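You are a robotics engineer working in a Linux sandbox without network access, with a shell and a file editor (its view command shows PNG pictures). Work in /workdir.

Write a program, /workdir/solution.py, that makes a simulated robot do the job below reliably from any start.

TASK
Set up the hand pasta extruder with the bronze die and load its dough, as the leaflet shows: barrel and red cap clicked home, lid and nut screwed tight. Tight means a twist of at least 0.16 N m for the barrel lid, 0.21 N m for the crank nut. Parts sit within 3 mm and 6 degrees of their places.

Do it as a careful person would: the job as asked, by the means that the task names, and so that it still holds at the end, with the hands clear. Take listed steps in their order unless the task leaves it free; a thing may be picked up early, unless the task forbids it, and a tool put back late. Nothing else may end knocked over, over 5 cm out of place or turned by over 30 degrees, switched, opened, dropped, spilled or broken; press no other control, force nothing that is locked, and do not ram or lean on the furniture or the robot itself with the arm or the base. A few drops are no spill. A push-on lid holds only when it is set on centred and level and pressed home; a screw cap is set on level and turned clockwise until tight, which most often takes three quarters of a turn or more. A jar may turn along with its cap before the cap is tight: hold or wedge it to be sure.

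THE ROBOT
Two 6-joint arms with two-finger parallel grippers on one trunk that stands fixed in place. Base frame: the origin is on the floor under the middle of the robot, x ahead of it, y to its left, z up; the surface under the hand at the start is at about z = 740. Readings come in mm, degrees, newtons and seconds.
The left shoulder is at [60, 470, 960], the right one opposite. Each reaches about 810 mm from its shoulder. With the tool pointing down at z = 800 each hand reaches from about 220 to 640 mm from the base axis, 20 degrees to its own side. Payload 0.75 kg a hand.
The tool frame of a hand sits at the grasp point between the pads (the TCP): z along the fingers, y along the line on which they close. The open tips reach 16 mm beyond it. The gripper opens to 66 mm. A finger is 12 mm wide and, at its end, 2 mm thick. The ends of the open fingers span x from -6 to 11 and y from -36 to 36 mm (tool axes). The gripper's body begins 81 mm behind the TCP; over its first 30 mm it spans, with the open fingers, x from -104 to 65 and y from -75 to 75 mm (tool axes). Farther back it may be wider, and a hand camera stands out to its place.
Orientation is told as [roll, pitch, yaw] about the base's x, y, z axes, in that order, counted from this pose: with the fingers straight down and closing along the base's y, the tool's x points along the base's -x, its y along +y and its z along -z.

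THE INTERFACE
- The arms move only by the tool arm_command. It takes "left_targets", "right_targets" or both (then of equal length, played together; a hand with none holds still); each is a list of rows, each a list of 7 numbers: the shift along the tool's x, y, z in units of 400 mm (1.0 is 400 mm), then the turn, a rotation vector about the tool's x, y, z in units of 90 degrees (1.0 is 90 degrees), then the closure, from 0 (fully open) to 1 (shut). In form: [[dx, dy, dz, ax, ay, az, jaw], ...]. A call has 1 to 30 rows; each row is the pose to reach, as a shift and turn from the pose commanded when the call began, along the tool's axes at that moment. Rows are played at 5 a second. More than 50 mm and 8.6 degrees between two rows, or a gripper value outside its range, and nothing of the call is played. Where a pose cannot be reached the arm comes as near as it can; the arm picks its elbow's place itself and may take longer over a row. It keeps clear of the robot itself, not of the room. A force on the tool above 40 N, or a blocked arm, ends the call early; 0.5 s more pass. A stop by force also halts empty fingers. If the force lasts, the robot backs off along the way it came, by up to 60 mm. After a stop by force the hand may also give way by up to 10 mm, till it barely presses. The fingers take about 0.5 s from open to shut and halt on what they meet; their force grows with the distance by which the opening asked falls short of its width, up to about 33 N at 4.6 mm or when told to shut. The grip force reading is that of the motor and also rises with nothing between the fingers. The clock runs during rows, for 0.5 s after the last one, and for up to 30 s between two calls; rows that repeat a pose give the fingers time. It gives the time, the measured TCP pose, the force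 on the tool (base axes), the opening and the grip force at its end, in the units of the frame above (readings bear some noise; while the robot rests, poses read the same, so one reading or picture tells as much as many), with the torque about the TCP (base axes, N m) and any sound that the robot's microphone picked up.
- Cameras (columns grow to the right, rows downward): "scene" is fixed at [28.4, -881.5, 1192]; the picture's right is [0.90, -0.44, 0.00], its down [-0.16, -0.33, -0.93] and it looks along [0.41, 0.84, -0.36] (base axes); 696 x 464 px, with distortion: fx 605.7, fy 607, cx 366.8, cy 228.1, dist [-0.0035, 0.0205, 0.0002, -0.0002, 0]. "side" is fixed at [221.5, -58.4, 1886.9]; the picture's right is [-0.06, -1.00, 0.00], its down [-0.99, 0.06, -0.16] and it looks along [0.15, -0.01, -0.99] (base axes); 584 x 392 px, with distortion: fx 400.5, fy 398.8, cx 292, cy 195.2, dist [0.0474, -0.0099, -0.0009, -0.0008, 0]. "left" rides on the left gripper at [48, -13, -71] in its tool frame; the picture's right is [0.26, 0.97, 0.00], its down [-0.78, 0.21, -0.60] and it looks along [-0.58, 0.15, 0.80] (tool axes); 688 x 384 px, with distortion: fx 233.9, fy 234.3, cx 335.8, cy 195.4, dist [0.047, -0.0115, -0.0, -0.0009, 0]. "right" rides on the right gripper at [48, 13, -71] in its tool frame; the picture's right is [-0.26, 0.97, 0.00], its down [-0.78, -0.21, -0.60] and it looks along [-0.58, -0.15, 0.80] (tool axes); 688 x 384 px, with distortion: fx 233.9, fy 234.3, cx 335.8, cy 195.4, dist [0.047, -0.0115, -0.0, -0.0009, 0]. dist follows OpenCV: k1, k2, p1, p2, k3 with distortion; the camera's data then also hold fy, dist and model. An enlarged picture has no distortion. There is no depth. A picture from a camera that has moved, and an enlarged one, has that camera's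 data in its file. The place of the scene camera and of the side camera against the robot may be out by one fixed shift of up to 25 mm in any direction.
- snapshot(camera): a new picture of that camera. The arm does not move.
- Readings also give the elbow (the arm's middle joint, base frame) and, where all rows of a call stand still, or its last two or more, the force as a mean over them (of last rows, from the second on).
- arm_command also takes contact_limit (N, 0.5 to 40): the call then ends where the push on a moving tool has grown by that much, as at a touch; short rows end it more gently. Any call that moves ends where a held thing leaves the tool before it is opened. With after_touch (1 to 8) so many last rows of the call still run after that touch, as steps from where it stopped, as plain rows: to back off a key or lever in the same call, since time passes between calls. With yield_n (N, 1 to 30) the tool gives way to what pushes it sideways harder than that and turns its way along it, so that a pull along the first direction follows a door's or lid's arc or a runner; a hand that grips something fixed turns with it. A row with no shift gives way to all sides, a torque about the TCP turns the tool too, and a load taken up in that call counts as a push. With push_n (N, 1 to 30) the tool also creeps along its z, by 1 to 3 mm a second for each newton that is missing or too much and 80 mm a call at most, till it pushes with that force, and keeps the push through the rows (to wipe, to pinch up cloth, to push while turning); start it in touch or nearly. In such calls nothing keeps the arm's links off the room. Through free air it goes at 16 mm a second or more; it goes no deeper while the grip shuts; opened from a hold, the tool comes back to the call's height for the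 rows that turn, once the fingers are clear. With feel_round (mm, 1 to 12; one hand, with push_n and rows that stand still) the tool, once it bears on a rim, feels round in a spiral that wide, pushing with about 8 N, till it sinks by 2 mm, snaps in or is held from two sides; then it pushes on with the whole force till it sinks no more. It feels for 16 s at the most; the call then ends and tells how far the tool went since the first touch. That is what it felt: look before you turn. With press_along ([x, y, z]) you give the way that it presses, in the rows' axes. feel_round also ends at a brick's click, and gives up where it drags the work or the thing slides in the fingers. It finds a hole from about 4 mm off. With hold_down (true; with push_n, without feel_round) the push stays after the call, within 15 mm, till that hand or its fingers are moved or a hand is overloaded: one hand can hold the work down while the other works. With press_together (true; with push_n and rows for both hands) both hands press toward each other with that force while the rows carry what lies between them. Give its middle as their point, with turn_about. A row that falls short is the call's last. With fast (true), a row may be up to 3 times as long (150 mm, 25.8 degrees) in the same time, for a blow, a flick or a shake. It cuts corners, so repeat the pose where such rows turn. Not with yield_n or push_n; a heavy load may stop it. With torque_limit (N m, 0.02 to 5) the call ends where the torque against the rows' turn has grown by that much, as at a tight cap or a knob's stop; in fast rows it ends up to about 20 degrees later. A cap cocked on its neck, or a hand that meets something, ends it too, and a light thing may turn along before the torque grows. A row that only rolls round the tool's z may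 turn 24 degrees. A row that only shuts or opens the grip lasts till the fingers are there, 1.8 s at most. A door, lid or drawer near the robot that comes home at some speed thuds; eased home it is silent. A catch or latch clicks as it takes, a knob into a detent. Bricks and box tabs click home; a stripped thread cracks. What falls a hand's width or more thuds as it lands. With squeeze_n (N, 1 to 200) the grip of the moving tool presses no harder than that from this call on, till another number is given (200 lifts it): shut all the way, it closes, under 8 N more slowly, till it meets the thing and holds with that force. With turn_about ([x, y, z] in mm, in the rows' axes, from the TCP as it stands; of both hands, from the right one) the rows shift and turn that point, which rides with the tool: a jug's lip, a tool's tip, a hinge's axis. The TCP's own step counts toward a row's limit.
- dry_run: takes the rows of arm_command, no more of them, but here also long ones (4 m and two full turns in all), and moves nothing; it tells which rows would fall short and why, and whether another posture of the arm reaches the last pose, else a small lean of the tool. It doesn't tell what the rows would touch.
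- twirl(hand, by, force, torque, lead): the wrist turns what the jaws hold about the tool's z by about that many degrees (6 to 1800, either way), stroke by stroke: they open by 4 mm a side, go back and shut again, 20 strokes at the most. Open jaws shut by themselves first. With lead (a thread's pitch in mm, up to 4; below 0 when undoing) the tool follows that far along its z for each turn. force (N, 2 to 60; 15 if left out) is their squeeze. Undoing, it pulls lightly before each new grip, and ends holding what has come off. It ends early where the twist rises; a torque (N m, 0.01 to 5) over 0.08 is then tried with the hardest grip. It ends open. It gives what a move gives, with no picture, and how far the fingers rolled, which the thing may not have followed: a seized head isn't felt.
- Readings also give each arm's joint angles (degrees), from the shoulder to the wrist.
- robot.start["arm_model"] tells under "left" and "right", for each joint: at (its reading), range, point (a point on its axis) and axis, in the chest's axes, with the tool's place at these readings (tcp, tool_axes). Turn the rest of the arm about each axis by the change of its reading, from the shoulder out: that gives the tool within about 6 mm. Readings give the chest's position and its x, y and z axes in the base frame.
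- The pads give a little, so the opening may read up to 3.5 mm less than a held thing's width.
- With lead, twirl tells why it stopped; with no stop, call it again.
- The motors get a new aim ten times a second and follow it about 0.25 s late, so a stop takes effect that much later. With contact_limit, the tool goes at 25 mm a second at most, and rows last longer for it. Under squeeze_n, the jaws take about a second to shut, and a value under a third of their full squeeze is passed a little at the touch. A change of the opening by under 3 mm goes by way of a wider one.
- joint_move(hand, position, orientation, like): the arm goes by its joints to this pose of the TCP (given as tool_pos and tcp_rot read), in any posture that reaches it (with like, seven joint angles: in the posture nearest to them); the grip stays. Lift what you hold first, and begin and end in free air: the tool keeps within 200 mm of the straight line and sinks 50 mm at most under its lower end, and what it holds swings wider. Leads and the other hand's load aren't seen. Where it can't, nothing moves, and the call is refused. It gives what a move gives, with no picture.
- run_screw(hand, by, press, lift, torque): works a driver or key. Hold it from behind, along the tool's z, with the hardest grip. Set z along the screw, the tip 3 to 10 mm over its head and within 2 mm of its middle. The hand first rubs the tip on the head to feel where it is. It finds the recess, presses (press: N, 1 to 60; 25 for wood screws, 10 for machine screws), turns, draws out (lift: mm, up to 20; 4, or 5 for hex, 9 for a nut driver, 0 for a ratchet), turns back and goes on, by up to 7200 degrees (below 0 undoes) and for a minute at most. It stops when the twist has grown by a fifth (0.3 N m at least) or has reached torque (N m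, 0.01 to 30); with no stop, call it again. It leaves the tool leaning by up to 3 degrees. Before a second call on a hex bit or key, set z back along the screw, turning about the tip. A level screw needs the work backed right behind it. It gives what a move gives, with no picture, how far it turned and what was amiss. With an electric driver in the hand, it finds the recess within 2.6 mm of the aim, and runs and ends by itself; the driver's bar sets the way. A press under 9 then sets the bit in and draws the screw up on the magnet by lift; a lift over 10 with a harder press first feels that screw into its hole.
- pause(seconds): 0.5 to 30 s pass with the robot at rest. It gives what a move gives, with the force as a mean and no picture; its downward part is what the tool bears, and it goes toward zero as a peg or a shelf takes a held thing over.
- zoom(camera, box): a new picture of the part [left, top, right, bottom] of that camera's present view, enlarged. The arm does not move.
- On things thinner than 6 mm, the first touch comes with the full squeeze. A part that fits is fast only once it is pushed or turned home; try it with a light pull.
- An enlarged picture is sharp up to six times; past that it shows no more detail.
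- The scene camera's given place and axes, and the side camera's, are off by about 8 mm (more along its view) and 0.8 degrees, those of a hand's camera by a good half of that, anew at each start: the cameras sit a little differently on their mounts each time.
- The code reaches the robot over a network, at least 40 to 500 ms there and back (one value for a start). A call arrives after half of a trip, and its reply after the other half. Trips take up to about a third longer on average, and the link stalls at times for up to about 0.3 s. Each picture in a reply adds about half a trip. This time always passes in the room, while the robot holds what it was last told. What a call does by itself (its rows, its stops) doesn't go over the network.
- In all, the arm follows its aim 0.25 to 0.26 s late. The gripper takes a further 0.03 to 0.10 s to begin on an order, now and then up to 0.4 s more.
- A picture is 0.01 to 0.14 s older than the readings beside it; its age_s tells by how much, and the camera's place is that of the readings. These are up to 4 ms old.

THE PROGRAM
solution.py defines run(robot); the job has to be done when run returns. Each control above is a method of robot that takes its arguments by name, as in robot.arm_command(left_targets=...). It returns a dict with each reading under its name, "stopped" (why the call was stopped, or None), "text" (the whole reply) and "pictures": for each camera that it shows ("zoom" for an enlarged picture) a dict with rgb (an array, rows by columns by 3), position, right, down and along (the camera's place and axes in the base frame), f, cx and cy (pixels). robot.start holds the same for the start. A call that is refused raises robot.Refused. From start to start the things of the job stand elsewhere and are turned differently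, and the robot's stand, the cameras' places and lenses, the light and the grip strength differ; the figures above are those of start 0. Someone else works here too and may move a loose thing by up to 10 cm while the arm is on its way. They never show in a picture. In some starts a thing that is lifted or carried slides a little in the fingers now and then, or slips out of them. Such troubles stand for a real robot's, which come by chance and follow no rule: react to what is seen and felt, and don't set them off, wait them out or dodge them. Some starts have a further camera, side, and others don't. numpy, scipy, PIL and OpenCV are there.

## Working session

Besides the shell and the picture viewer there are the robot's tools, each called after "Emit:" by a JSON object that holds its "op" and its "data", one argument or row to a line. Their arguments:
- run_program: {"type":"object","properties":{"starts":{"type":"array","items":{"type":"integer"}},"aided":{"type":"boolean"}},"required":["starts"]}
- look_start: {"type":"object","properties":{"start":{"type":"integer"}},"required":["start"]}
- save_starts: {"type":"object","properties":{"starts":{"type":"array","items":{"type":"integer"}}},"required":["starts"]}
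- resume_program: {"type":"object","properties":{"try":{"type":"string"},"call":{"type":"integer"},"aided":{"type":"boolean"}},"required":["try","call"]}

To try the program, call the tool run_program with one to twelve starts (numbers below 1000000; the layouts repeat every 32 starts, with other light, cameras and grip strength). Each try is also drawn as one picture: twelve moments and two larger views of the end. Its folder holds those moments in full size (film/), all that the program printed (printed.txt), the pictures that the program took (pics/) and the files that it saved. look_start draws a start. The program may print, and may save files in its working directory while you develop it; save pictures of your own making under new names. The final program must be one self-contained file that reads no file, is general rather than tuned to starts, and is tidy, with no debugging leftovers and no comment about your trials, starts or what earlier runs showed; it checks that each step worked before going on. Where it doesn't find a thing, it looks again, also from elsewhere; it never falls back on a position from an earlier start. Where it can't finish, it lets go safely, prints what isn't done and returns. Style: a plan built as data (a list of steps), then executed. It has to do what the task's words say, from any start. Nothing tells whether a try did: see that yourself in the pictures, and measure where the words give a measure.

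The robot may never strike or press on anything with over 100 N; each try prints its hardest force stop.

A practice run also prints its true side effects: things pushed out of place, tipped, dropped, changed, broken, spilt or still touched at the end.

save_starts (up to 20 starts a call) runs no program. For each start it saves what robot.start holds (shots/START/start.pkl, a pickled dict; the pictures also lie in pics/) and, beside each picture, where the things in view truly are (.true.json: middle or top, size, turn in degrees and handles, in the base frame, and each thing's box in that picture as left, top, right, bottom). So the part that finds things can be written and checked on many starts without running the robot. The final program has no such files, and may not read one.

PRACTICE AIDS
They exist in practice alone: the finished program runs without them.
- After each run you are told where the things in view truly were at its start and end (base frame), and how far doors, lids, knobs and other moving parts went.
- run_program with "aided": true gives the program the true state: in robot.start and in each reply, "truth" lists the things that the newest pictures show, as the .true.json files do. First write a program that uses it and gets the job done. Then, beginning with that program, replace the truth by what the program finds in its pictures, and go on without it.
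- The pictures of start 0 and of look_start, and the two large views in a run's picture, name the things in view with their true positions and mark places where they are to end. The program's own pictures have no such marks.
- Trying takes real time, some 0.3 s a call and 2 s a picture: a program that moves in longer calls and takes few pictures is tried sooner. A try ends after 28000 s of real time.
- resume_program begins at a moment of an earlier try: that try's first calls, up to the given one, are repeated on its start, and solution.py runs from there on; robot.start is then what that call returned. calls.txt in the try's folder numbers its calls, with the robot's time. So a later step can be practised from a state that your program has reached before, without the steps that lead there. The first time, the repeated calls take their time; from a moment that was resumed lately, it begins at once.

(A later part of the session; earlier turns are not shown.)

```bash
cd /workdir && cat src/60_hand.py
```

```text
# ---------------------------------------------------------------- a hand

def finger_section(z):
    """The x and y ranges of the finger that lies on the +y side of shut jaws."""
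    t = (16 - z) / 56
    return (-4 - 16 * t, 8 + 16 * t), (0.3 + 2.2 * t, 2.2 + 19.8 * t)


FINGERS = [Shape(Hull([(x, side * y, z) for z in (16, -70) for x, y in itertools.product(*finger_section(z))], 3))
           for side in (1, -1)]
FINGER_SPHERES = np.array([(x, np.mean(ys), z, 0.55 * np.ptp(ys))
                           for z in (15, 12, 8, 3, -3, -10, -19, -30, -44, -62) for xs, ys in [finger_section(z)]
                           for x in np.linspace(xs[0] + 0.45 * np.ptp(ys), xs[1] - 0.45 * np.ptp(ys), 3)])
PALM = Spheres([(x, y, -98, 24) for x in (-9, 9) for y in (-58, -29, 0, 29, 58)],
               [(x, y, -85, 15) for x in (34, 54) for y in (-13, 13)],
               [(x, 0, z, 32) for x in (-45, -80) for z in (-116, -135)],
               [(0, 0, z, 46) for z in (-135, -165, -200)])
FOREARM = Spheres([(0, 0, z, 48) for z in range(0, 300, 40)])
UPPER_ARM = Spheres([(0, 0, z, 70) for z in (150, 220, 290)])
PLATFORM = Body(Shape(Hull(list(itertools.product((0, 162), (-580, 580), (785, 835))), 200)), np.eye(4))
DOWN = np.array([0, 0, -1.0, 0, 0, 0])


def paced(count):
    """Fractions of a way that take about so many rows, with a soft start and end."""
    rows = np.arange(int(count) + 3) + 1.0
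    speeds = np.minimum(np.minimum(rows, rows[::-1]), 3)
    return np.cumsum(speeds) / speeds.sum()


class Hand:
    """One arm with its gripper and camera. Paths are arrays of joint readings; poses are true ones."""

    GIVE = np.array([1.33, 0.216, 0.252, 0.735, 1.55, 5.5])    # degrees for each N m

    def __init__(self, cell, side):
        self.cell, self.side = cell, side
        self.linkage = Linkage(cell.robot.start, side)
        self.lens = cell.robot.start["pictures"][side]
        self.frame = np.array(self.lens["rgb"].shape[1::-1], float)
        self.tool = Body(PALM, np.eye(4), name=side + " hand")
        self.limbs = [Body(shape, np.eye(4), name=side + " arm") for shape in (UPPER_ARM, FOREARM)]
        self.fingers = [Body(shape, np.eye(4), self.tool, side + " finger") for shape in FINGERS]
        self.camera = Body(None, np.eye(4), self.tool)
        self.bodies = [self.tool, *self.limbs, *self.fingers]
        self.held, self.grip, self.aim, self.jaw = None, None, None, 0.0
        self.trim, self.trim_doubt = np.zeros((6, 3)), np.zeros((6, 3, 3)) + np.diag([0.02, 0.003, 0.05])
        self.read(cell.robot.start)

    @property
    def other(self):
        return next(hand for hand in self.cell.hands if hand is not self)

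    def read(self, reply):
        self.reply = {key[len(self.side) + 1:]: value for key, value in reply.items() if key.startswith(self.side)}
        self.joints = self.linkage.solve(inv(self.linkage.shoulder) @ read_pose(reply, self.side))
        self.width = self.reply["gripper_width"]
        self.update()

    def update(self):
        links = self.linkage.links(self.joints)
        self.limbs[0].pose, self.limbs[1].pose, self.tool.pose = links[1], links[2], links[5]
        self.camera.local = self.linkage.mount()
        self.fingers[0].local, self.fingers[1].local = shift(y=self.width / 2), shift(y=-self.width / 2)

    # ---- moving

    def sync(self):
        """Gives the arm a known aim at which it rests where it is; rows count from that aim."""
        self.aim = self.joints - self.linkage.sag(self.joints)[0] - self.trim[:, 0]
        pose = self.linkage.shoulder @ self.linkage.frames(self.aim)[-1]
        angles = Rotation.from_matrix(pose[:3, :3] @ DOWNWARD).as_euler("xyz", degrees=True)
        self.cell.call("joint_move", hand=self.side, position=pose[:3, 3].tolist(), orientation=angles.tolist(),
                       like=self.reply["joint angles"])

    def send(self, aims, **options):
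        if self.aim is None:
            self.sync()
        for k in range(0, len(aims), 30):
            steps = inv(self.linkage.frames(self.aim)[-1]) @ self.linkage.frames(aims[k:k + 30])[-1]
            spins = Rotation.from_matrix(steps[:, :3, :3]).as_rotvec(degrees=True)
            rows = np.c_[steps[:, :3, 3] / 400, spins / 90, np.full(len(steps), self.jaw)]
            reply = self.cell.call("arm_command", **{self.side + "_targets": rows.tolist()}, **options)
            if reply["stopped"]:
                self.sync()
                raise Trouble(f"the {self.side} arm was stopped ({reply['stopped']})")
            self.aim = aims[k:k + 30][-1]

    def follow(self, path, wrench=None):
        """Follows a path, leading each joint by its friction. A wrench (N, N m) is exerted on the way."""
        path = np.array(path)
        if self.linkage.slack(path).min() < -3:
            raise Trouble(f"the {self.side} arm does not reach")
        ways, last = [np.zeros(6)], self.joints
        for row in path:
            moves = np.abs(row - last) > 0.02
            ways.append(np.where(moves, np.sign(row - last), ways[-1]))
            last = np.where(moves, row, last)
        hang, stick = np.linspace(self.linkage.sag(path[0]), self.linkage.sag(path[-1]), len(path)).transpose(1, 0, 2)
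        rests = path - hang * (1 + self.trim[:, 2]) - self.trim[:, 0]
        aims = rests + ways[1:] * (stick + self.trim[:, 1])
        aims = np.vstack([aims, aims[-1], aims[-1]])
        if wrench is not None:
            levers = self.linkage.jacobian(path[-1], carry(self.linkage.tool(path[-1]), self.tip))
            ramp = middles(norm(wrench), 4.0)
            shares = np.r_[ramp, np.ones(len(aims)), ramp[::-2]]
            aims = np.pad(aims, ((len(ramp), len(ramp[::2])), (0, 0)), "edge")
            aims += np.outer(shares, (wrench * np.repeat([np.degrees(0.001), 1], 3)) @ levers * self.GIVE)
        q0 = self.joints  #dev
        self.send(np.vstack([aims, rests[-1]]))
        record('moves', (self.side, q0, path[-6:], len(path), ways[-1], aims[-1], rests[-1], self.joints, self.held and self.held.name, wrench, self.trim.copy(), sys._getframe(2).f_code.co_name, sys._getframe(3).f_code.co_name))  #dev
        return ways[-1]

    def learn(self, misses, ways):
        """Corrects each joint's rest, friction and sag by where a free move ended."""
        effects = np.c_[np.ones(6), -ways, self.linkage.sag(self.joints)[0]]
        for miss, effect, trim, doubt in zip(misses, effects, self.trim, self.trim_doubt):
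            if effect[1]:
                gain = doubt @ effect / (effect @ doubt @ effect + 0.04)
                trim += gain * np.clip(miss, -0.5, 0.5)
                doubt -= np.outer(gain, effect @ doubt)

    @property
    def tip(self):
        """The point that has to be exact, in the tool's frame: a held part's foot, or the fingertips."""
        return self.held.local[:3, 3] if self.held else np.array([0, 0, 9.0])

    def line(self, start, goal, fractions):
        step = gap(start, goal)
        return self.linkage.joints(np.array([nudged(start, step * t) for t in fractions]))

    def glide(self, goal, pace=12.0, wrench=None):
        """Goes straight to a pose, by `pace` mm a row."""
        step = gap(self.tool.pose, goal)
        self.follow(self.line(self.tool.pose, goal, paced(max(norm(step[:3]) / pace, norm(step[3:]) / 5))), wrench)

    def travel(self, goal):
        """Goes to a posture by a way that is clear."""
        path = []
        for start, end in itertools.pairwise(self.way_to(goal)):
            poses = self.linkage.tool(np.linspace(start, end, 9))
            steps = np.array([gap(a, b) for a, b in itertools.pairwise(poses)])
            rows = 8 * max(norm(steps[:, :3], axis=1).max() / 36, norm(steps[:, 3:], axis=1).max() / 7)
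            path += list(start + np.outer(paced(max(rows, np.abs(end - start).max() / 9)), end - start))
        ways = self.follow(path)
        if not self.held:
            self.learn(self.joints - goal, ways)
        if np.abs(self.joints - goal).max() > 2.5:
            self.sync()
            raise Trouble(f"the {self.side} arm fell short")

    def open(self, width=66.0):
        if self.jaw != 1 - width / 66:
            self.jaw = 1 - width / 66
            self.wait(3)

    def shut(self, squeeze):
        self.jaw = 1.0
        self.wait(5, squeeze_n=squeeze)

    def wait(self, rows, **options):
        if self.aim is None:
            self.sync()
        self.send(np.tile(self.aim, (rows, 1)), **options)

    # ---- keeping clear

    def room(self, path, things=None, width=None, floor=None):
        """For each posture, how near the arm and its load come to the things (30 mm at most).

        With a width, the hand is taken to be empty and that far open.
        """
        links = self.linkage.links(np.nan_to_num(path))
        finger = FINGER_SPHERES + [0, (width or self.width) / 2, 0, 0]
        tool = [PALM.rows, finger, finger * [1, -1, 1, 1]]
        if self.held and not width:
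            tool.append(np.pad(carry(self.held.local, self.held.kind.probes), ((0, 0), (0, 1))))
        if things is None:
            things, floor = self.cell.but(self.held) + self.other.bodies, self.cell.floor
        places, sizes = np.array([thing.middle for thing in things]), np.array([t.shape.radius for t in things])
        room = np.full(len(path), 30.0)
        for link, rows in [(links[2], FOREARM.rows)] + [(links[5], rows) for rows in tool]:
            group = Spheres(rows)
            centres = carry(link, group.centres)
            room = np.minimum(room, (centres[..., 2] - group.radii).min(1) - (floor or 0))
            near = cdist(carry(link, [group.middle])[:, 0], places) < sizes + group.radius + 30
            for thing, which in zip(things, near.T):
                if which.any():
                    away = thing.shape.distance(carry(inv(thing.pose), centres[which].reshape(-1, 3)))
                    room[which] = np.minimum(room[which], (away.reshape(which.sum(), -1) - group.radii).min(1))
        return np.where(self.linkage.slack(path) < -3, -99, room)

    def way_to(self, goal, margin=15.0):
        """Postures from here to the goal between which the arm keeps clear."""
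        random = self.cell.random
        ends = np.array([self.joints, goal])
        tight = np.minimum(self.room(ends), margin) - 1
        detours = random.uniform([-25, -35, -25, -15, -10, -20], [25, 0, 30, 15, 10, 20], (150, 6))
        detours[:, 4] -= detours[:, 1] + detours[:, 2]
        shares = np.clip(random.uniform(-0.5, 1.5, (150, 1)), 0, 1)
        detours = ends[0] + shares * (goal - ends[0]) + detours * random.uniform(0.1, 1.2, (150, 1))
        weights = np.array([1, 1, 0.7, 0.35, 0.35, 0.2])

        def clear(a, b):
            path = np.linspace(a, b, int(norm((b - a) * weights) / 1.2) + 3)
            need = np.minimum((tight + 0.7 * cdist(path * weights, ends * weights)).min(1), margin)
            return all((self.room(path[k::4]) >= need[k::4]).all() for k in (2, 0, 1, 3) if k < len(path))

        if clear(*ends):
            return ends
        nodes = np.r_[ends, detours[(self.room(detours) > margin) & (self.linkage.slack(detours) > 0)]]
        lengths, passed = cdist(nodes * weights, nodes * weights) + 6, set()
        for _ in range(600):
            total, before = dijkstra(lengths, indices=1, return_predecessors=True)
            if np.isinf(total[0]):
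                break
            way = [0]
            while way[-1] != 1:
                way.append(before[way[-1]])
            for a, b in itertools.pairwise(way):
                if (a, b) not in passed and not clear(nodes[a], nodes[b]):
                    lengths[a, b] = lengths[b, a] = np.inf
                    break
                passed.add((a, b))
            else:
                return nodes[way]
        raise Trouble(f"no clear way for the {self.side} arm")

    def strain(self, path):
        """How awkward postures are; infinite where out of reach."""
        slack = self.linkage.slack(path)
        cost = (np.maximum(12 - slack, 0) / 8) ** 2 + (path[..., 3] / 130) ** 2 + (path[..., 5] / 200) ** 2
        return np.where(slack > 0, cost, np.inf)

    # ---- looking

    def pixels(self, points):
        """Where points of the camera's frame lie in its own, distorted picture."""
        flat = np.clip(points[:, :2] / np.maximum(points[:, 2:], 10), -1.6, 1.6)
        spread = (flat ** 2).sum(1, keepdims=True)
        flat = flat * (1 + self.lens["dist"][0] * spread + self.lens["dist"][1] * spread ** 2)
        return [self.lens["cx"], self.lens["cy"]] + self.lens["f"] * flat

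    def zoom(self, points=None, border=6.0):
        """A view that just takes in the points with a border in mm; without points, all that the camera sees."""
        low, high = np.zeros(2), self.frame
        if points is not None:
            local, border = carry(inv(self.camera.pose), points), np.array([border, border, 0])
            low, high = np.clip([self.pixels(local - border).min(0), self.pixels(local + border).max(0)], low, high)
            half = np.maximum(high - low, self.frame / 6) / 2
            middle = np.clip((low + high) / 2, half, self.frame - half)
            low, high = middle - half, middle + half
        frame = np.clip([low, high], 0, self.frame).round(1).ravel().tolist()
        picture = self.cell.robot.zoom(camera=self.side, box=frame)["pictures"]["zoom"]
        robot = [Body(body.shape, body.pose) for body in self.fingers + self.other.bodies]
        return View(picture, Body(None, self.camera.pose), robot + self.cell.things)

    def vantage(self, points, distance, slope, across=None, unlike=(), ignore=()):
        """A clear posture from which the camera sees the points, at about this distance and downward slope.

        A view at right angles to the direction `across` is preferred, and a posture `unlike` the given ones.
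        """
        heading, tilt, roll, ahead, aside, scale = self.cell.random.uniform(
            [-180, -45, -45, 10, -10, 0.85], [180, 75, 45, 38, 10, 2.2], (5000, 6)).T
        poses = pointing((0, 0, 0), heading, tilt, roll)
        sights = (poses @ turn("y", -ahead) @ turn("x", aside))[:, :3, 2]
        eyes = (points.min(0) + points.max(0)) / 2 - sights * distance * scale[:, None]
        poses[:, :3, 3] = eyes - (poses @ self.camera.local)[:, :3, 3]
        postures = self.linkage.joints(poses)
        costs = self.strain(postures) + ((np.degrees(np.arcsin(-sights[:, 2])) - slope) / 15) ** 2 + 2 * scale
        postures = np.nan_to_num(postures)
        costs += np.abs(postures - self.joints).max(1) / 90
        if across is not None:
            costs += 4 * (sights @ unit(across)) ** 2
        if len(unlike):
            costs += 200 / (cdist(postures, unlike).min(1) + 10)
        best = np.argsort(costs)[:min(200, np.isfinite(costs).sum())]
        best = best[self.room(postures[best]) > 15][:40] if len(best) else best
        if not len(best):
            raise Trouble(f"no place to look from for the {self.side} hand")
        screens = [thing for thing in self.cell.things + self.other.bodies if thing not in ignore]
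        some = points[::len(points) // 40 + 1]
        choice, least = None, np.inf
        for k in best:
            if costs[k] < least:
                fingers = [Body(finger.shape, poses[k] @ finger.local) for finger in self.fingers]
                pixels = self.pixels(carry(inv(poses[k] @ self.camera.local), some))
                outside = ((pixels < 12) | (pixels > self.frame - 12)).any(1)
                cost = costs[k] + 12 * (outside | screened(some, eyes[k], screens + fingers)).mean()
                choice, least = (k, cost) if cost < least else (choice, least)
        return postures[choice]


class Cell:
    """The robot and all that is known about the things in front of it."""

    def __init__(self, robot):
        self.robot, self.things = robot, []
        self.floor = TABLE + 210    # the hands stay above the tallest part until all parts are found
        self.random = np.random.default_rng(0)
        self.hands = [Hand(self, "left"), Hand(self, "right")]

    def __getitem__(self, name):
        return next((thing for thing in self.things if thing.name == name), None)

    def but(self, *left_out):
        """All that is in the way, apart from the arms and the given things."""
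        return [thing for thing in self.things if thing not in left_out] + [PLATFORM]

    def call(self, name, **arguments):
        reply = getattr(self.robot, name)(**arguments)
        for hand in self.hands:
            hand.read(reply)
        return reply
```

```bash
cd /workdir && cat src/80_handling.py dev/base.py dev/e3.py tools/ed.py tools/lib.py tools/ov.py tools/offline.py
```

```text
# ---------------------------------------------------------------- choosing grips

STAND_OFF = 70.0
LIFT = np.array([shift(z=15), shift(z=50)])


def effort(hand, part, pose, way, grip, tools):
    """What it costs to take or leave the part at a pose, for tool poses in its frame; infinite if it cannot be done.

    `way` lists the shifts by which the held part passes on its way from that pose.
    """
    empty = [pose @ tools @ shift(z=-back) for back in (0, 8, 20, 40, STAND_OFF)]
    postures = hand.linkage.joints(np.array(empty + [step @ pose @ tools for step in way]))
    costs = hand.strain(postures).max(0) + (lean(empty[0] @ turn("x", 180)) / 45) ** 2
    costs[np.ptp(postures, axis=0).max(-1) > 60] = np.inf
    room, ghost = np.full(costs.shape, 30.0), [Body(part.shape, pose)]
    for k, batch in enumerate(postures):
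        fit_so_far = np.isfinite(costs) & (room > 1)
        if fit_so_far.any():
            free = hand.room(batch[fit_so_far], hand.cell.but(part), grip.opening)
            if k < len(empty):
                free = np.minimum(free, 4 * hand.room(batch[fit_so_far], ghost, grip.opening, TABLE) - 1)
            room[fit_so_far] = np.minimum(room[fit_so_far], free)
    return np.where(room > 1, costs + 8 / np.maximum(room, 1), np.inf)


def efforts(cell, part, pose, way, alike=False):
    """The efforts for both hands and all grips; with `alike`, any pose that looks like this one will do."""
    table, period = {}, part.kind.period
    for hand, grip in itertools.product(cell.hands, part.kind.grips):
        twins = part.kind.twins(np.eye(4)) if alike and period else np.eye(4)[None]
        costs = effort(hand, part, pose, way, grip, twins[:, None, None] @ grip.poses).min(0)
        table[hand, grip] = costs.min(1, keepdims=True) if alike and not period else costs
    return table


def cheapest(taking, leaving):
    """The (cost, hand, grip, tool pose) that does best for both ends of a move."""
    choices = []
    for (hand, grip), costs in taking.items():
        costs = costs + leaving[hand, grip] + grip.cost
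        best = np.unravel_index(costs.argmin(), costs.shape)
        choices.append((costs[best], hand, grip, grip.poses[best]))
    return min(choices, key=lambda choice: choice[0])


def best_twin(hand, goal, way):
    """Of the poses that look like the goal, the one to which the held part is brought most easily."""
    part = hand.held
    twins = part.kind.twins(np.eye(4))
    costs = effort(hand, part, goal, way, hand.grip, twins @ inv(part.local))
    if np.isinf(costs.min()):
        costs = hand.strain(hand.linkage.joints(way[-1] @ goal @ twins @ inv(part.local)))
    return goal @ twins[costs.argmin()]


# ---------------------------------------------------------------- handling a part

ON_TABLE = loose(8, 0.7, 0.2, 8)
CAMERA_DOUBT = loose(0.7, 0.7, 0.15, 0.15)


def take(hand, part, grip, tool):
    """Takes hold of a part with the tool at a given pose in its frame."""
    go(hand, part.pose @ tool @ shift(z=-STAND_OFF))
    hand.open()
    view = hand.zoom(part.points, 12)
    before = part.pose  #dev
    fit([(view, part)], {part: ON_TABLE}, (8, 5, 3, 1.5, 0.8))
    log('take', part.name, hand.side, 'tilt', 180 - lean(tool), 'moved', gap(before, part.pose), 'support', Outline(view, part).support()); show('pre' + part.name, [view], [part])  #dev
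    hand.open(grip.opening)
    hand.glide(part.pose @ tool, 8)
    log('  at grip', gap(hand.tool.pose, part.pose @ tool))  #dev
    hand.shut(grip.squeeze)
    log('  shut', hand.width, hand.reply['grasp_force'], gap(hand.tool.pose, part.pose @ tool))  #dev
    if not -5 < hand.width - grip.width < 2:
        raise Trouble(f"the {part.name} is not between the fingers")
    hand.held, hand.grip = part, grip
    part.ride(hand.tool)
    part.local = shift(y=-carry(part.local, grip.place)[1]) @ part.local


def go(hand, pose):
    posture = hand.linkage.joints(pose)
    try:
        if hand.room([posture], hand.other.bodies)[0] < 30 or norm(pose[:3, 3] - hand.other.tool.middle) < 250:
            raise Trouble("the other arm is in the way")
        hand.travel(posture)
    except Trouble:
        park(hand.other)
        hand.travel(posture)


def bring(hand, pose, pace=8.0, wrench=None):
    """Moves the held part straight to a pose."""
    hand.glide(pose @ inv(hand.held.local), pace, wrench)


def check_hold(hand):
    """Measures how the part sits in the fingers."""
    part = hand.held
    view = hand.zoom(part.points, 8)
    before = part.local  #dev
    fit([(view, part)], {part: loose(2, 2, 3, 3)}, (4, 2, 1, 0.6))
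    log('  hold', gap(before, part.local), 'support', Outline(view, part).support(), 'w', hand.width); show('hold' + part.name, [view], [part])  #dev


def gauge(hand, bases, joint):
    """Measures the held part against those that it is to join, with both hands' cameras."""
    part, views, free = hand.held, [], {}
    for looker in (hand, hand.other):
        views.append(looker.zoom(np.r_[part.points, joint], 8))
        free[views[-1].camera] = CAMERA_DOUBT
    if part.shape.radius > 45:
        views.append(hand.other.zoom(joint, 8))
        views[-1].camera = views[-2].camera
    before = part.pose; cams = [c.pose for c in free]  #dev
    spread = fit(list(itertools.product(views, [part, *bases])), {part: loose(2, 2, 3, 3), **free}, (4, 2, 1, 0.6))
    log('  gauge', gap(before, part.pose), 'sd', np.round(np.sqrt(np.diag(spread[part])), 2).tolist(), 'sup', [round(Outline(v, b).support(), 2) for v in views for b in [part, *bases]], 'cams', [gap(a, c.pose) for a, c in zip(cams, free)]); show('gauge' + part.name, views, [part, *bases])  #dev


def release(hand):
    part = hand.held
    part.ride(None)
    hand.held = None
    hand.open(hand.grip.opening)
    hand.glide(hand.tool.pose @ shift(z=-STAND_OFF), 10)


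def way_up(depth):
    return np.array([shift(z=depth / 2), shift(z=depth + 20)])


def offer(cell, name, onto, seat, depth, radius):
    part, base = cell[name], cell[onto]
    goal, way = base.pose @ seat, way_up(depth)
    cost, hand, grip, tool = cheapest(efforts(cell, part, part.pose, LIFT), efforts(cell, part, goal, way, True))
    if np.isinf(cost):
        raise Trouble("no grip")
    take(hand, part, grip, tool)
    bring(hand, LIFT[-1] @ part.pose)
    check_hold(hand)
    goal = best_twin(hand, goal, way)
    go(hand, way[-1] @ goal @ inv(part.local))
    joint = carry(goal, [(radius * np.cos(a), radius * np.sin(a), depth + z) for a in np.radians(ALL_ROUND[::2]) for z in (-8, 3, 25)])
    hand.other.travel(hand.other.vantage(joint, 200, 25, (joint.mean(0) - hand.camera.pose[:3, 3]) * [1, 1, 0], ignore=[part, base]))
    bring(hand, shift(z=depth + 8) @ goal, 4)
    gauge(hand, [base], joint)
    return hand, goal, joint


def peck(hand, goal, depth, reach=8):
    part, offset = hand.held, np.zeros(3)
    for attempt in range(6):
        aim = shift(z=max(depth - reach, 0)) @ goal
        bring(hand, shift(*offset) @ shift(z=depth + 5) @ goal, 3)
        log('  above', gap(goal, part.pose))  #dev
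        bring(hand, shift(*offset) @ aim, 2)
        miss = gap(aim, part.pose)
        log('  peck', miss, hand.reply['contact_force'])  #dev
        if miss[2] < 3:
            return
        offset[:2] -= 0.6 * miss[:2]
    raise Trouble("does not go in")


def verify(hand, part, base, goal):
    view = hand.zoom(part.points, 15)
    part.pose = goal
    fit([(view, part), (view, base)], {part: loose(0.5, 2, 0.5, 3), view.camera: CAMERA_DOUBT}, (4, 2, 1, 0.6))
    log('  VERIFY', part.name, gap(goal, part.pose), Outline(view, part).support(), true(part.name)); show('done' + part.name, [view], [part, base])  #dev
# development harness: log, checkpoints, overlays
import pickle, time, os, sys, traceback, re
cv2.setNumThreads(1)
np.set_printoptions(suppress=True, linewidth=220, precision=1)
class Dev: robot=None; n=0; pic=0
def log(*a):
    r=Dev.robot
    with open('log.txt','a') as f: print(f'{r.count:4d} {r.clock:6.1f} {time.process_time():5.1f}',*[f'{x:.2f}' if isinstance(x,float) else x for x in a],file=f)
class Proxy:
    def __init__(s,robot): s._r=robot; s.start=robot.start; s.Refused=robot.Refused; s.count=0; s.clock=0.; s.truth={}; s.note(robot.start); Dev.robot=s
    def note(s,r):
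        for t in r.get('truth') or []:
            n=t['name']
            if n=='firm dough ball':
                b=[k for k in(n,n+'2') if k in s.truth]; d=[norm(np.subtract(s.truth[k]['centre'],t['centre'])) for k in b]
                n=n if not b else n+'2' if len(b)==1 and d[0]>10 else b[int(np.argmin(d))]
            s.truth[n]=t
    def __getattr__(s,name):
        def f(**kw):
            s.count+=1; r=getattr(s._r,name)(**kw); s.clock=r.get('clock',s.clock); s.note(r); s.last=r
            x=[l for l in r['text'].splitlines() if not re.match(r'(left_|right_|chest|clock|truth)',l) and l.strip()]
            k=re.sub(r'[-\d.]+','',' '.join(x))
            if name not in('zoom','snapshot') and (r.get('stopped') or k not in SEEN or re.search('sound|hear|click|thud|crack',k)): SEEN.add(k); log('TEXT',name,' | '.join(x)[:400])
            return r
        return f
SEEN=set()
TN={'small floured pan':'pan','swing wire arm':'wire arm','bronze rigatoni die':'die','hopper funnel':'funnel','feed auger':'auger','extruder crank':'crank','firm dough ball':'ball','firm dough ball2':'ball','loop pusher':'pusher','post cap':'cap','extruder barrel':'barrel','barrel lid':'lid','crank nut':'nut','steel spaghetti die':'steel die','extruder stand':'stand','dough board':'board','drying block':'block'}
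def true(name):
    t=[t for k,t in Dev.robot.truth.items() if TN.get(k)==name]
    return ' '.join(f"TRUE{x['centre']} yaw {x['yaw']} tilt {x['tilt']} z {x['foot_top_z']}" for x in t)
def truepose(t):
    n=TN[t['name']]; s=KINDS[n].shape; R=turn('z',t['yaw']+(90 if n=='stand' else 0))
    if n=='crank' and t['tilt']>45: R=R@turn('x',90)
    T=shift(*t['centre'])@R@shift(*-s.middle)
    T[2,3]=max(740,t['foot_top_z'][0])+(11 if n=='crank' else 0)
    return T
def overlay(view,bodies,k=1,most=900):
    im=cv2.resize(np.ascontiguousarray(view.rgb[:,:,::-1]),None,fx=k,fy=k,interpolation=cv2.INTER_CUBIC)
    for i,b in enumerate(bodies):
        o=Outline(view,b,most)
        if len(o.rows)<1: continue
        o.project()
        for p in (o.pixels+.5)*k-.5: cv2.circle(im,tuple(int(x) for x in np.round(p*16)),14,[(0,255,0),(255,0,255),(0,255,255),(255,255,0),(0,0,255)][i%5],-1,cv2.LINE_AA,4)
    return im
def show(tag,views,bodies):
    Dev.pic+=1; os.makedirs('o',exist_ok=True)
    cv2.imwrite(f'o/{Dev.robot.count:04d}_{tag.replace(" ","")}.jpg',np.hstack([overlay(v,bodies)[:382,:688] for v in views]),[1,88])
    record('views',(tag,Dev.robot.count,[{**viewdata(v),'rgb':cv2.imencode('.jpg',v.rgb,[1,97,cv2.IMWRITE_JPEG_SAMPLING_FACTOR,cv2.IMWRITE_JPEG_SAMPLING_FACTOR_444])[1]} for v in views],[freeze(b) for b in bodies],[freeze(b) for b in views[0].screens if isinstance(b,Part)]))
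def record(name,x):
    with open(name+'.pkl','ab') as f: pickle.dump(x,f)
def freeze(b): return dict(name=b.name,kind=[k for k,v in KINDS.items() if v is b.kind][0],pose=b.pose,rides=b.rides and b.rides.name,extra={k:v for k,v in vars(b).items() if k not in('name','kind','shape','local','rides','grip')})
def save(cell,tag):
    os.makedirs('ck',exist_ok=True)
    st=dict(start={**cell.robot.start,'pictures':{h:{**cell.robot.start['pictures'][h],'rgb':np.zeros((384,688,0))} for h in('left','right')}},count=cell.robot.count,truth=cell.robot.truth,things=[freeze(b) for b in cell.things],cell={k:v for k,v in vars(cell).items() if k not in('robot','things','hands')},
      hands=[({k:getattr(h,k) for k in('aim','jaw','trim','trim_doubt','joints','width')},vars(h.linkage),h.held and (h.held.name,h.held.kind.grips.index(h.grip))) for h in cell.hands])
    pickle.dump(st,open(f'ck/{cell.robot.count}.pkl','wb')); log('CHECKPOINT',tag)
def load(robot,path):
    st=pickle.load(open(path,'rb')); now=robot.start; robot.start=st['start']; robot.count=st['count']; robot.truth={**st['truth'],**robot.truth}
    cell=Cell(robot); vars(cell).update(st['cell'])
    for t in st['things']: p=Part(t['name'],t['kind'],t['pose']); vars(p).update(t['extra']); cell.things.append(p)
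    for h,(a,l,held) in zip(cell.hands,st['hands']):
        vars(h).update(a); vars(h.linkage).update(l); h.update()
        if held: h.held=cell[held[0]]; h.grip=h.held.kind.grips[held[1]]; h.held.ride(h.tool)
        if now and 'left_tool_pos' in now: h.read(now)
    for t in st['things']:
        if t['rides'] and cell[t['rides']]: cell[t['name']].ride(cell[t['rides']])
    return cell
def from_truth(cell):
    T=cell.robot.truth; C=cell['stand'].pose@inv(truepose(T['extruder stand'])); cell.floor=TABLE
    for k,t in T.items():
        if k in TN and k!='extruder stand': n=TN[k]; cell.things.append(Part(n+('2' if cell[n] else ''),n,C@truepose(t)))
    cell.things.append(Part('leaflet','leaflet',cell['stand'].pose@shift(225)))
    cell.things.append(Part('wall','wall',cell['stand'].pose@shift(0,690)))
def viewdata(v): return dict(rgb=v.rgb,f=v.f,cx=v.centre[0],cy=v.centre[1],pose=v.camera.pose,robot=[([PALM,FOREARM,UPPER_ARM,*FINGERS].index(b.shape),b.pose) for b in v.screens if not isinstance(b,Part)])
def run(robot):
    robot=Proxy(robot)
    try: experiment(robot)
    except Exception: log(traceback.format_exc()); print(traceback.format_exc().splitlines()[-1])
    log('END')
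def press(hand,goal,forces):
    for F in forces:
        bring(hand,goal,3,F*DOWN); log('  press',F,gap(goal,hand.held.pose),hand.width)
        if 'snap' in hand.cell.robot.last['text']: break
def experiment(robot):
    cell=Cell(robot); get_bearings(cell); from_truth(cell); save(cell,'bearings')
    for name,onto,seat,depth,r,F in[('wire arm','stand',POST@shift(z=52.2)@turn('z',164.5),31.1,9,[]),('die','stand',shift(z=69.3),21.7,30,[]),('cap','stand',POST@shift(z=73),10.3,9,[6,10,14,20]),('barrel','stand',shift(z=77)@turn('z',-90),14,32,[14,20,26]),('funnel','barrel',HOPPER@shift(z=97),8,25,[2]),('auger','barrel',shift(z=14)@turn('z',135),136,26,[2]),('lid','barrel',shift(z=137.2),66,30,[2])]:
        hand,goal,joint=offer(cell,name,onto,seat,depth,r); cell.goal=goal,joint; save(cell,'offered '+name)
        if name=='lid': break
        try: peck(hand,goal,depth)
        except Trouble as e: log(e)
        bring(hand,goal,4); log('  down',gap(goal,hand.held.pose)); press(hand,goal,F); release(hand); verify(hand.other,cell[name],cell[onto],goal); save(cell,'done '+name)
import re,glob
def path(f): return glob.glob(f'/workdir/src/{f}_*.py')[0] if isinstance(f,int) else '/workdir/'+f
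def rep(f,a,b):
    p=path(f); s=open(p).read(); assert s.count(a)==1,(f,s.count(a),a[:60]); open(p,'w').write(s.replace(a,b))
def redef(f,name,new):
    """replace a def/class (any indentation) by new text"""
    p=path(f); L=open(p).read().split('\n'); I=[i for i,l in enumerate(L) if re.match(rf'\s*(def|class) {name}\b',l)]; assert len(I)==1,(name,I)
    i=I[0]; ind=len(L[i])-len(L[i].lstrip()); j=i+1
    while j<len(L) and (not L[j].strip() or len(L[j])-len(L[j].lstrip())>ind): j+=1
    if new.strip():
        while not L[j-1].strip(): j-=1
    open(p,'w').write('\n'.join(L[:i]+(new.strip('\n').split('\n') if new.strip() else [])+L[j:]))
import glob,sys,pickle,json,time,os
sys.path.insert(0,'/workdir/tools')
for _f in sorted(glob.glob('/workdir/src/[0-9][0-9]_*.py')):
    exec(compile(open(_f).read(),_f,'exec'))
from mont import mont
from plot import plot
np.set_printoptions(suppress=True,linewidth=220,precision=2)
def campose(p):
    T=np.eye(4); R=np.c_[p['right'],p['down'],p['along']]; u,_,v=np.linalg.svd(R); T[:3,:3]=u@v; T[:3,3]=p['position']; return T
def overlay(view,bodies,k=1,crop=None,most=900,col=None):
    im=cv2.resize(np.ascontiguousarray(view.rgb[:,:,::-1]),None,fx=k,fy=k,interpolation=cv2.INTER_CUBIC); allp=[]
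    for i,b in enumerate(bodies):
        o=Outline(view,b,most)
        if len(o.rows)<1: continue
        o.project(); allp.append(o.pixels)
        for p in (o.pixels+.5)*k-.5: cv2.circle(im,tuple(int(x) for x in np.round(p*16)),16,col or [(0,255,0),(255,0,255),(0,255,255),(255,255,0),(0,0,255)][i%5],-1,cv2.LINE_AA,4)
    if crop and allp:
        p=allp[0]*k; c=(p.min(0)+p.max(0))/2; r=np.ptp(p,axis=0).max()/2*1.12+4; s=crop/(2*r)
        im=cv2.warpAffine(im,np.array([[s,0,crop/2-s*c[0]],[0,s,crop/2-s*c[1]]]),(crop,crop),flags=cv2.INTER_AREA)
    return im
TN={'small floured pan':'pan','swing wire arm':'wire arm','bronze rigatoni die':'die','hopper funnel':'funnel','feed auger':'auger','extruder crank':'crank','firm dough ball':'ball','loop pusher':'pusher','post cap':'cap','extruder barrel':'barrel','barrel lid':'lid','crank nut':'nut','steel spaghetti die':'steel die','extruder stand':'stand','dough board':'board','drying block':'block'}
def undist(p):
    K=np.array([[p['f'],0,p['cx']],[0,p['fy'],p['cy']],[0,0,1]]); K2=K.copy(); K2[1,1]=p['f']
    return dict(p,rgb=cv2.undistort(p['rgb'],K,np.array(p['dist']),None,K2))
class Still:
    def __init__(s,n): s.start=pickle.load(open(f'/workdir/shots/{n}/start.pkl','rb'))
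    def zoom(s,camera,box): return {'pictures':{'zoom':undist(s.start['pictures'][camera])}}
def loadpic(f):
    p=json.load(open(f[:-4]+'.json')); p['rgb']=cv2.imread(f)[:,:,::-1].copy(); return p
def records(f):
    out=[]
    for g in sorted(glob.glob(f)):
        with open(g,'rb') as h:
            while True:
                try: out.append(pickle.load(h))
                except EOFError: break
    return out
def thaw(r):
    tag,n,V,B,S=r; P={t['name']:Part(t['name'],t['kind'],t['pose']) for t in S+B}
    views=[View({**v,'rgb':cv2.imdecode(v['rgb'],1)},Body(None,v['pose']),[Body([PALM,FOREARM,UPPER_ARM,*FINGERS][i],p) for i,p in v['robot']]+list(P.values())) for v in V]
    return views,[P[t['name']] for t in B]
def log(*a): print(*[f'{x:.2f}' if isinstance(x,float) else x for x in a])
def show(*a): pass
def record(*a): pass
import sys,glob,cv2,numpy as np
# ov.py run cols scale pattern...  -> view/a.png (splits multi-view overlays into tiles)
run,cols,sc=sys.argv[1],int(sys.argv[2]),float(sys.argv[3]); T=[]
for p in sys.argv[4:]:
    for f in sorted(glob.glob(f'/workdir/runs/{run}*/o/*{p}*.jpg' if '_' not in run else f'/workdir/runs/{run.replace("_","_start")}/o/*{p}*.jpg')):
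        im=cv2.imread(f); n=max(1,round(im.shape[1]/688)); w=im.shape[1]//n
        for k in range(n):
            t=cv2.resize(im[:,k*w:(k+1)*w],(int(688*sc),int(382*sc)),interpolation=cv2.INTER_AREA); cv2.putText(t,f.split('/')[-1][:-4],(3,12),0,.4,(0,0,255)); T.append(t)
while len(T)%cols: T.append(T[0]*0)
cv2.imwrite('/workdir/view/a.png',np.vstack([np.hstack(T[i:i+cols]) for i in range(0,len(T),cols)]))
def offline(s):
    cell=Cell(Still(s)); cell.floor=TABLE; T=truth(s)
    for t in T:
        if t['name'] not in TN: continue
        n=TN[t['name']]; sh=KINDS[n].shape; R=turn('z',t['yaw']+(90 if n=='stand' else 0))
        if n in('crank','barrel') and t['tilt']>45: R=R@turn('x',t['tilt'])
        P=shift(*t['centre'])@R@shift(*-sh.middle); P[2,3]+=max(740,t['foot_top_z'][0])-carry(P,sh.skin)[:,2].min()
        cell.things.append(Part(n+('2' if cell[n] else ''),n,P))
    if not cell['stand']: cell.things.append(Part('stand','stand',shift(165,115)@shift(*cell['steel die'].pose[:3,3])))
    cell.things.append(Part('leaflet','leaflet',cell['stand'].pose@shift(225)))
    return cell
up=lambda d:np.array([shift(z=d/2),shift(z=d+20)])
SEATS=[('pan','stand',shift(-7.5,0,12.2)@turn('z',90),np.array([shift(z=10),shift(-60,0,12),shift(-115,0,15)])),
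('wire arm','stand',POST@shift(z=49.8)@turn('z',164.5),up(31)),('die','stand',shift(z=67.3),up(21)),('cap','stand',POST@shift(z=70),up(11)),
('barrel','stand',shift(z=74)@turn('z',-90),up(15)),('funnel','barrel',HOPPER@shift(z=95.4),up(10)),('auger','stand',shift(z=89)@turn('z',45),up(135)),
('lid','barrel',shift(z=137.2),up(68)),('crank','stand',shift(z=244)@turn('z',135),up(35)),('nut','stand',shift(z=265.7),up(13)),
('ball','barrel',HOPPER@shift(z=112),up(20)),('ball2','barrel',HOPPER@shift(z=112),up(20)),('pusher','barrel',HOPPER@shift(z=89),up(43))]
```

```bash
cd /workdir && ls view | head -60; tail -45 runs/016_start0/log.txt | cut -c1-260; ls runs/016_start0
```

```text
000_right.png
007_right.png
a.png
b.png
leaf.png
leafrect.png
 150  317.5  21.7   peck [ 2.6  2.2  3.   0.7 -0.4 -0.2] [7.2, 8.6, 4.8]
 151  319.9  21.7   above [-3.6 -4.  14.2 -0.6  0.5 -0. ]
 152  322.5  21.7   peck [ 0.3 -0.8  5.7  0.4 -0.5  0.1] [-2.1, -2.9, 0.0]
 153  324.7  21.7   above [-1.8 -2.5 13.7 -0.5  0.1  0.1]
 154  327.1  21.7   peck [ 0.2  0.2  6.6  0.5 -0.5 -0.1] [-1.3, -0.8, 1.6]
 155  329.3  21.7   above [-3.1 -1.4 17.  -0.1  0.2 -0. ]
 156  332.1  21.7   peck [-2.  -3.4 -5.3 -0.4  0.2 -0.1] [4.6, 3.8, -1.3]
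 157  334.0  21.7 TEXT arm_command right joints allow a turn about the tool's z of: [180.0, -160.0] | heard: snap
 157  334.0  21.7   down [-1.2 -2.4  0.9 -0.5  0.1  0.6]
 158  336.8  21.8   press 14 [-1.3 -2.7  0.8 -0.5  0.1  0.6] 48.50
 159  340.3  21.8   press 20 [-0.9 -2.3  0.7 -0.3 -0.   0.6] 48.50
 160  343.9  21.8   press 26 [-0.7 -2.1  0.6 -0.3 -0.   0.6] 48.50
 163  349.1  22.0   VERIFY barrel [ 0.7  0.4  0.3  0.6 -0.3 -2. ] 0.81 TRUE[470.0, -28.0, 892.0] yaw -92.0 tilt 1 z [816.0, 968.0]
 163  349.1  22.0 CHECKPOINT done barrel
 166  356.2  22.6 take funnel left tilt 35.00 moved [ 0.8  2.2  0.5 -0.   0.1 -0.1] support 0.88
 167  360.1  22.7   at grip [-0.1  1.3 -0.6  0.1  0.1  0.2]
 168  361.9  22.7   shut 56.30 33.20 [-0.1  1.5 -0.7  0.1  0.2  0.3]
 170  365.0  22.7   hold [-0.6  0.4 -0.1 -0.  -0.1  0. ] support 0.82 w 56.30
 176  387.1  24.7   gauge [-0.1  0.9 -0.8  0.2  0.  -2.4] sd [0.1, 0.09, 0.07, 0.1, 0.11, 1.31] sup [0.86, 0.85, 0.74, 0.81] cams [array([-0.1,  0.2, -0.7,  0.1, -0. ,  0.1]), array([-0.5, -0.4, -0.6,  0.6, -0. , -0.3])]
 176  387.1  24.7 CHECKPOINT offered funnel
 177  389.6  24.7   above [-0.3  0.4  6.1  0.3 -0.   0. ]
 178  392.0  24.7   peck [ 0.1  1.1  2.8 -0.1 -0.3 -0.1] [-5.6, 6.5, -2.0]
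 179  393.8  24.7   down [ 0.5 -0.9 -0.1 -0.2 -0.1  0.1]
 180  396.0  24.7   press 2 [-0.4  0.3  2.  -0.  -0.1  0.1] 56.10
 183  400.5  24.9   VERIFY funnel [ 0.2  0.1  0.5 -0.2  0.1  0.2] 0.69 TRUE[468.0, -64.0, 932.0] yaw -169.0 tilt 1 z [914.0, 950.0]
 183  400.5  24.9 CHECKPOINT done funnel
 185  405.1  25.9 take auger right tilt 40.00 moved [ 0.1  0.4 -0.2 -0.1  0.   2.1] support 0.81
 187  410.3  25.9   at grip [ 0.7  0.5 -0.5  0.1 -0.1 -0. ]
 188  412.1  25.9   shut 12.60 33.20 [ 0.9  0.1 -0.6 -0.1 -0.2  0.1]
 190  415.1  26.0   hold [ 0.1  0.   0.2  1.3 -0.   1.5] support 0.81 w 12.60
 197  431.9  26.4   gauge [ 0.3 -2.9  1.8 -0.2  0.1  0.2] sd [0.16, 0.2, 0.12, 0.1, 0.1, 0.34] sup [0.89, 0.0, 0.79, 0.75, 0.83, 0.78] cams [array([ 0.3, -1.9,  1.5, -0.1, -0.1, -0.1]), array([-0.6, -0.1, -0. , -0.2,  0. , -0. ])]
 197  431.9  26.5 CHECKPOINT offered auger
 198  434.6  26.5   above [  1.2   0.1 142.1  -0.   -0.1   0. ]
 199  437.8  26.5   peck [ 0.7 -1.5 -4.8 -0.4  0.1 -0.2] [6.2, 6.9, 2.2]
 201  446.2  26.5   down [ 0.9 -0.2  0.9 -0.   0.1  0.1]
 202  448.4  26.5   press 2 [ 0.1 -1.6  1.1 -0.2 -0.   0.1] 12.60
 205  452.9  26.7   VERIFY auger [-1.1 -0.5  0.8 -0.5  0.3  0.4] 0.93 TRUE[470.0, 0.0, 925.0] yaw 133.0 tilt 0 z [831.0, 1020.0]
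 205  452.9  26.7 CHECKPOINT done auger
 207  457.5  27.1 take lid left tilt 45.00 moved [ 1.7  1.3  0.9 -0.  -0.1 -0.4] support 0.95
 209  462.4  27.1   at grip [ 0.4 -1.1 -1.1 -0.3  0.1 -0.1]
 210  464.2  27.1   shut 22.90 33.10 [ 0.6  0.2 -1.9  0.2  0.2  0. ]
 212  467.2  27.2   hold [-0.5  0.2 -0.2 -0.7  0.5 -0.4] support 0.87 w 22.70
 218  484.5  28.2   gauge [-0.2 -0.2 -1.3 -0.2  0.5 -3.3] sd [0.17, 0.15, 0.17, 0.15, 0.14, 1.03] sup [0.88, 0.9, 0.9, 0.87] cams [array([ 0.2, -0.4, -1.3, -0. ,  0.1, -0. ]), array([ 1.2,  0.5, -0.5, -0. ,  0. , -0.1])]
 218  484.5  28.3 CHECKPOINT offered lid
 218  484.5  28.3 END
calls.txt
ck
film
film.png
log.txt
moves.pkl
o
pics
printed.txt
solution.py
views.pkl
```

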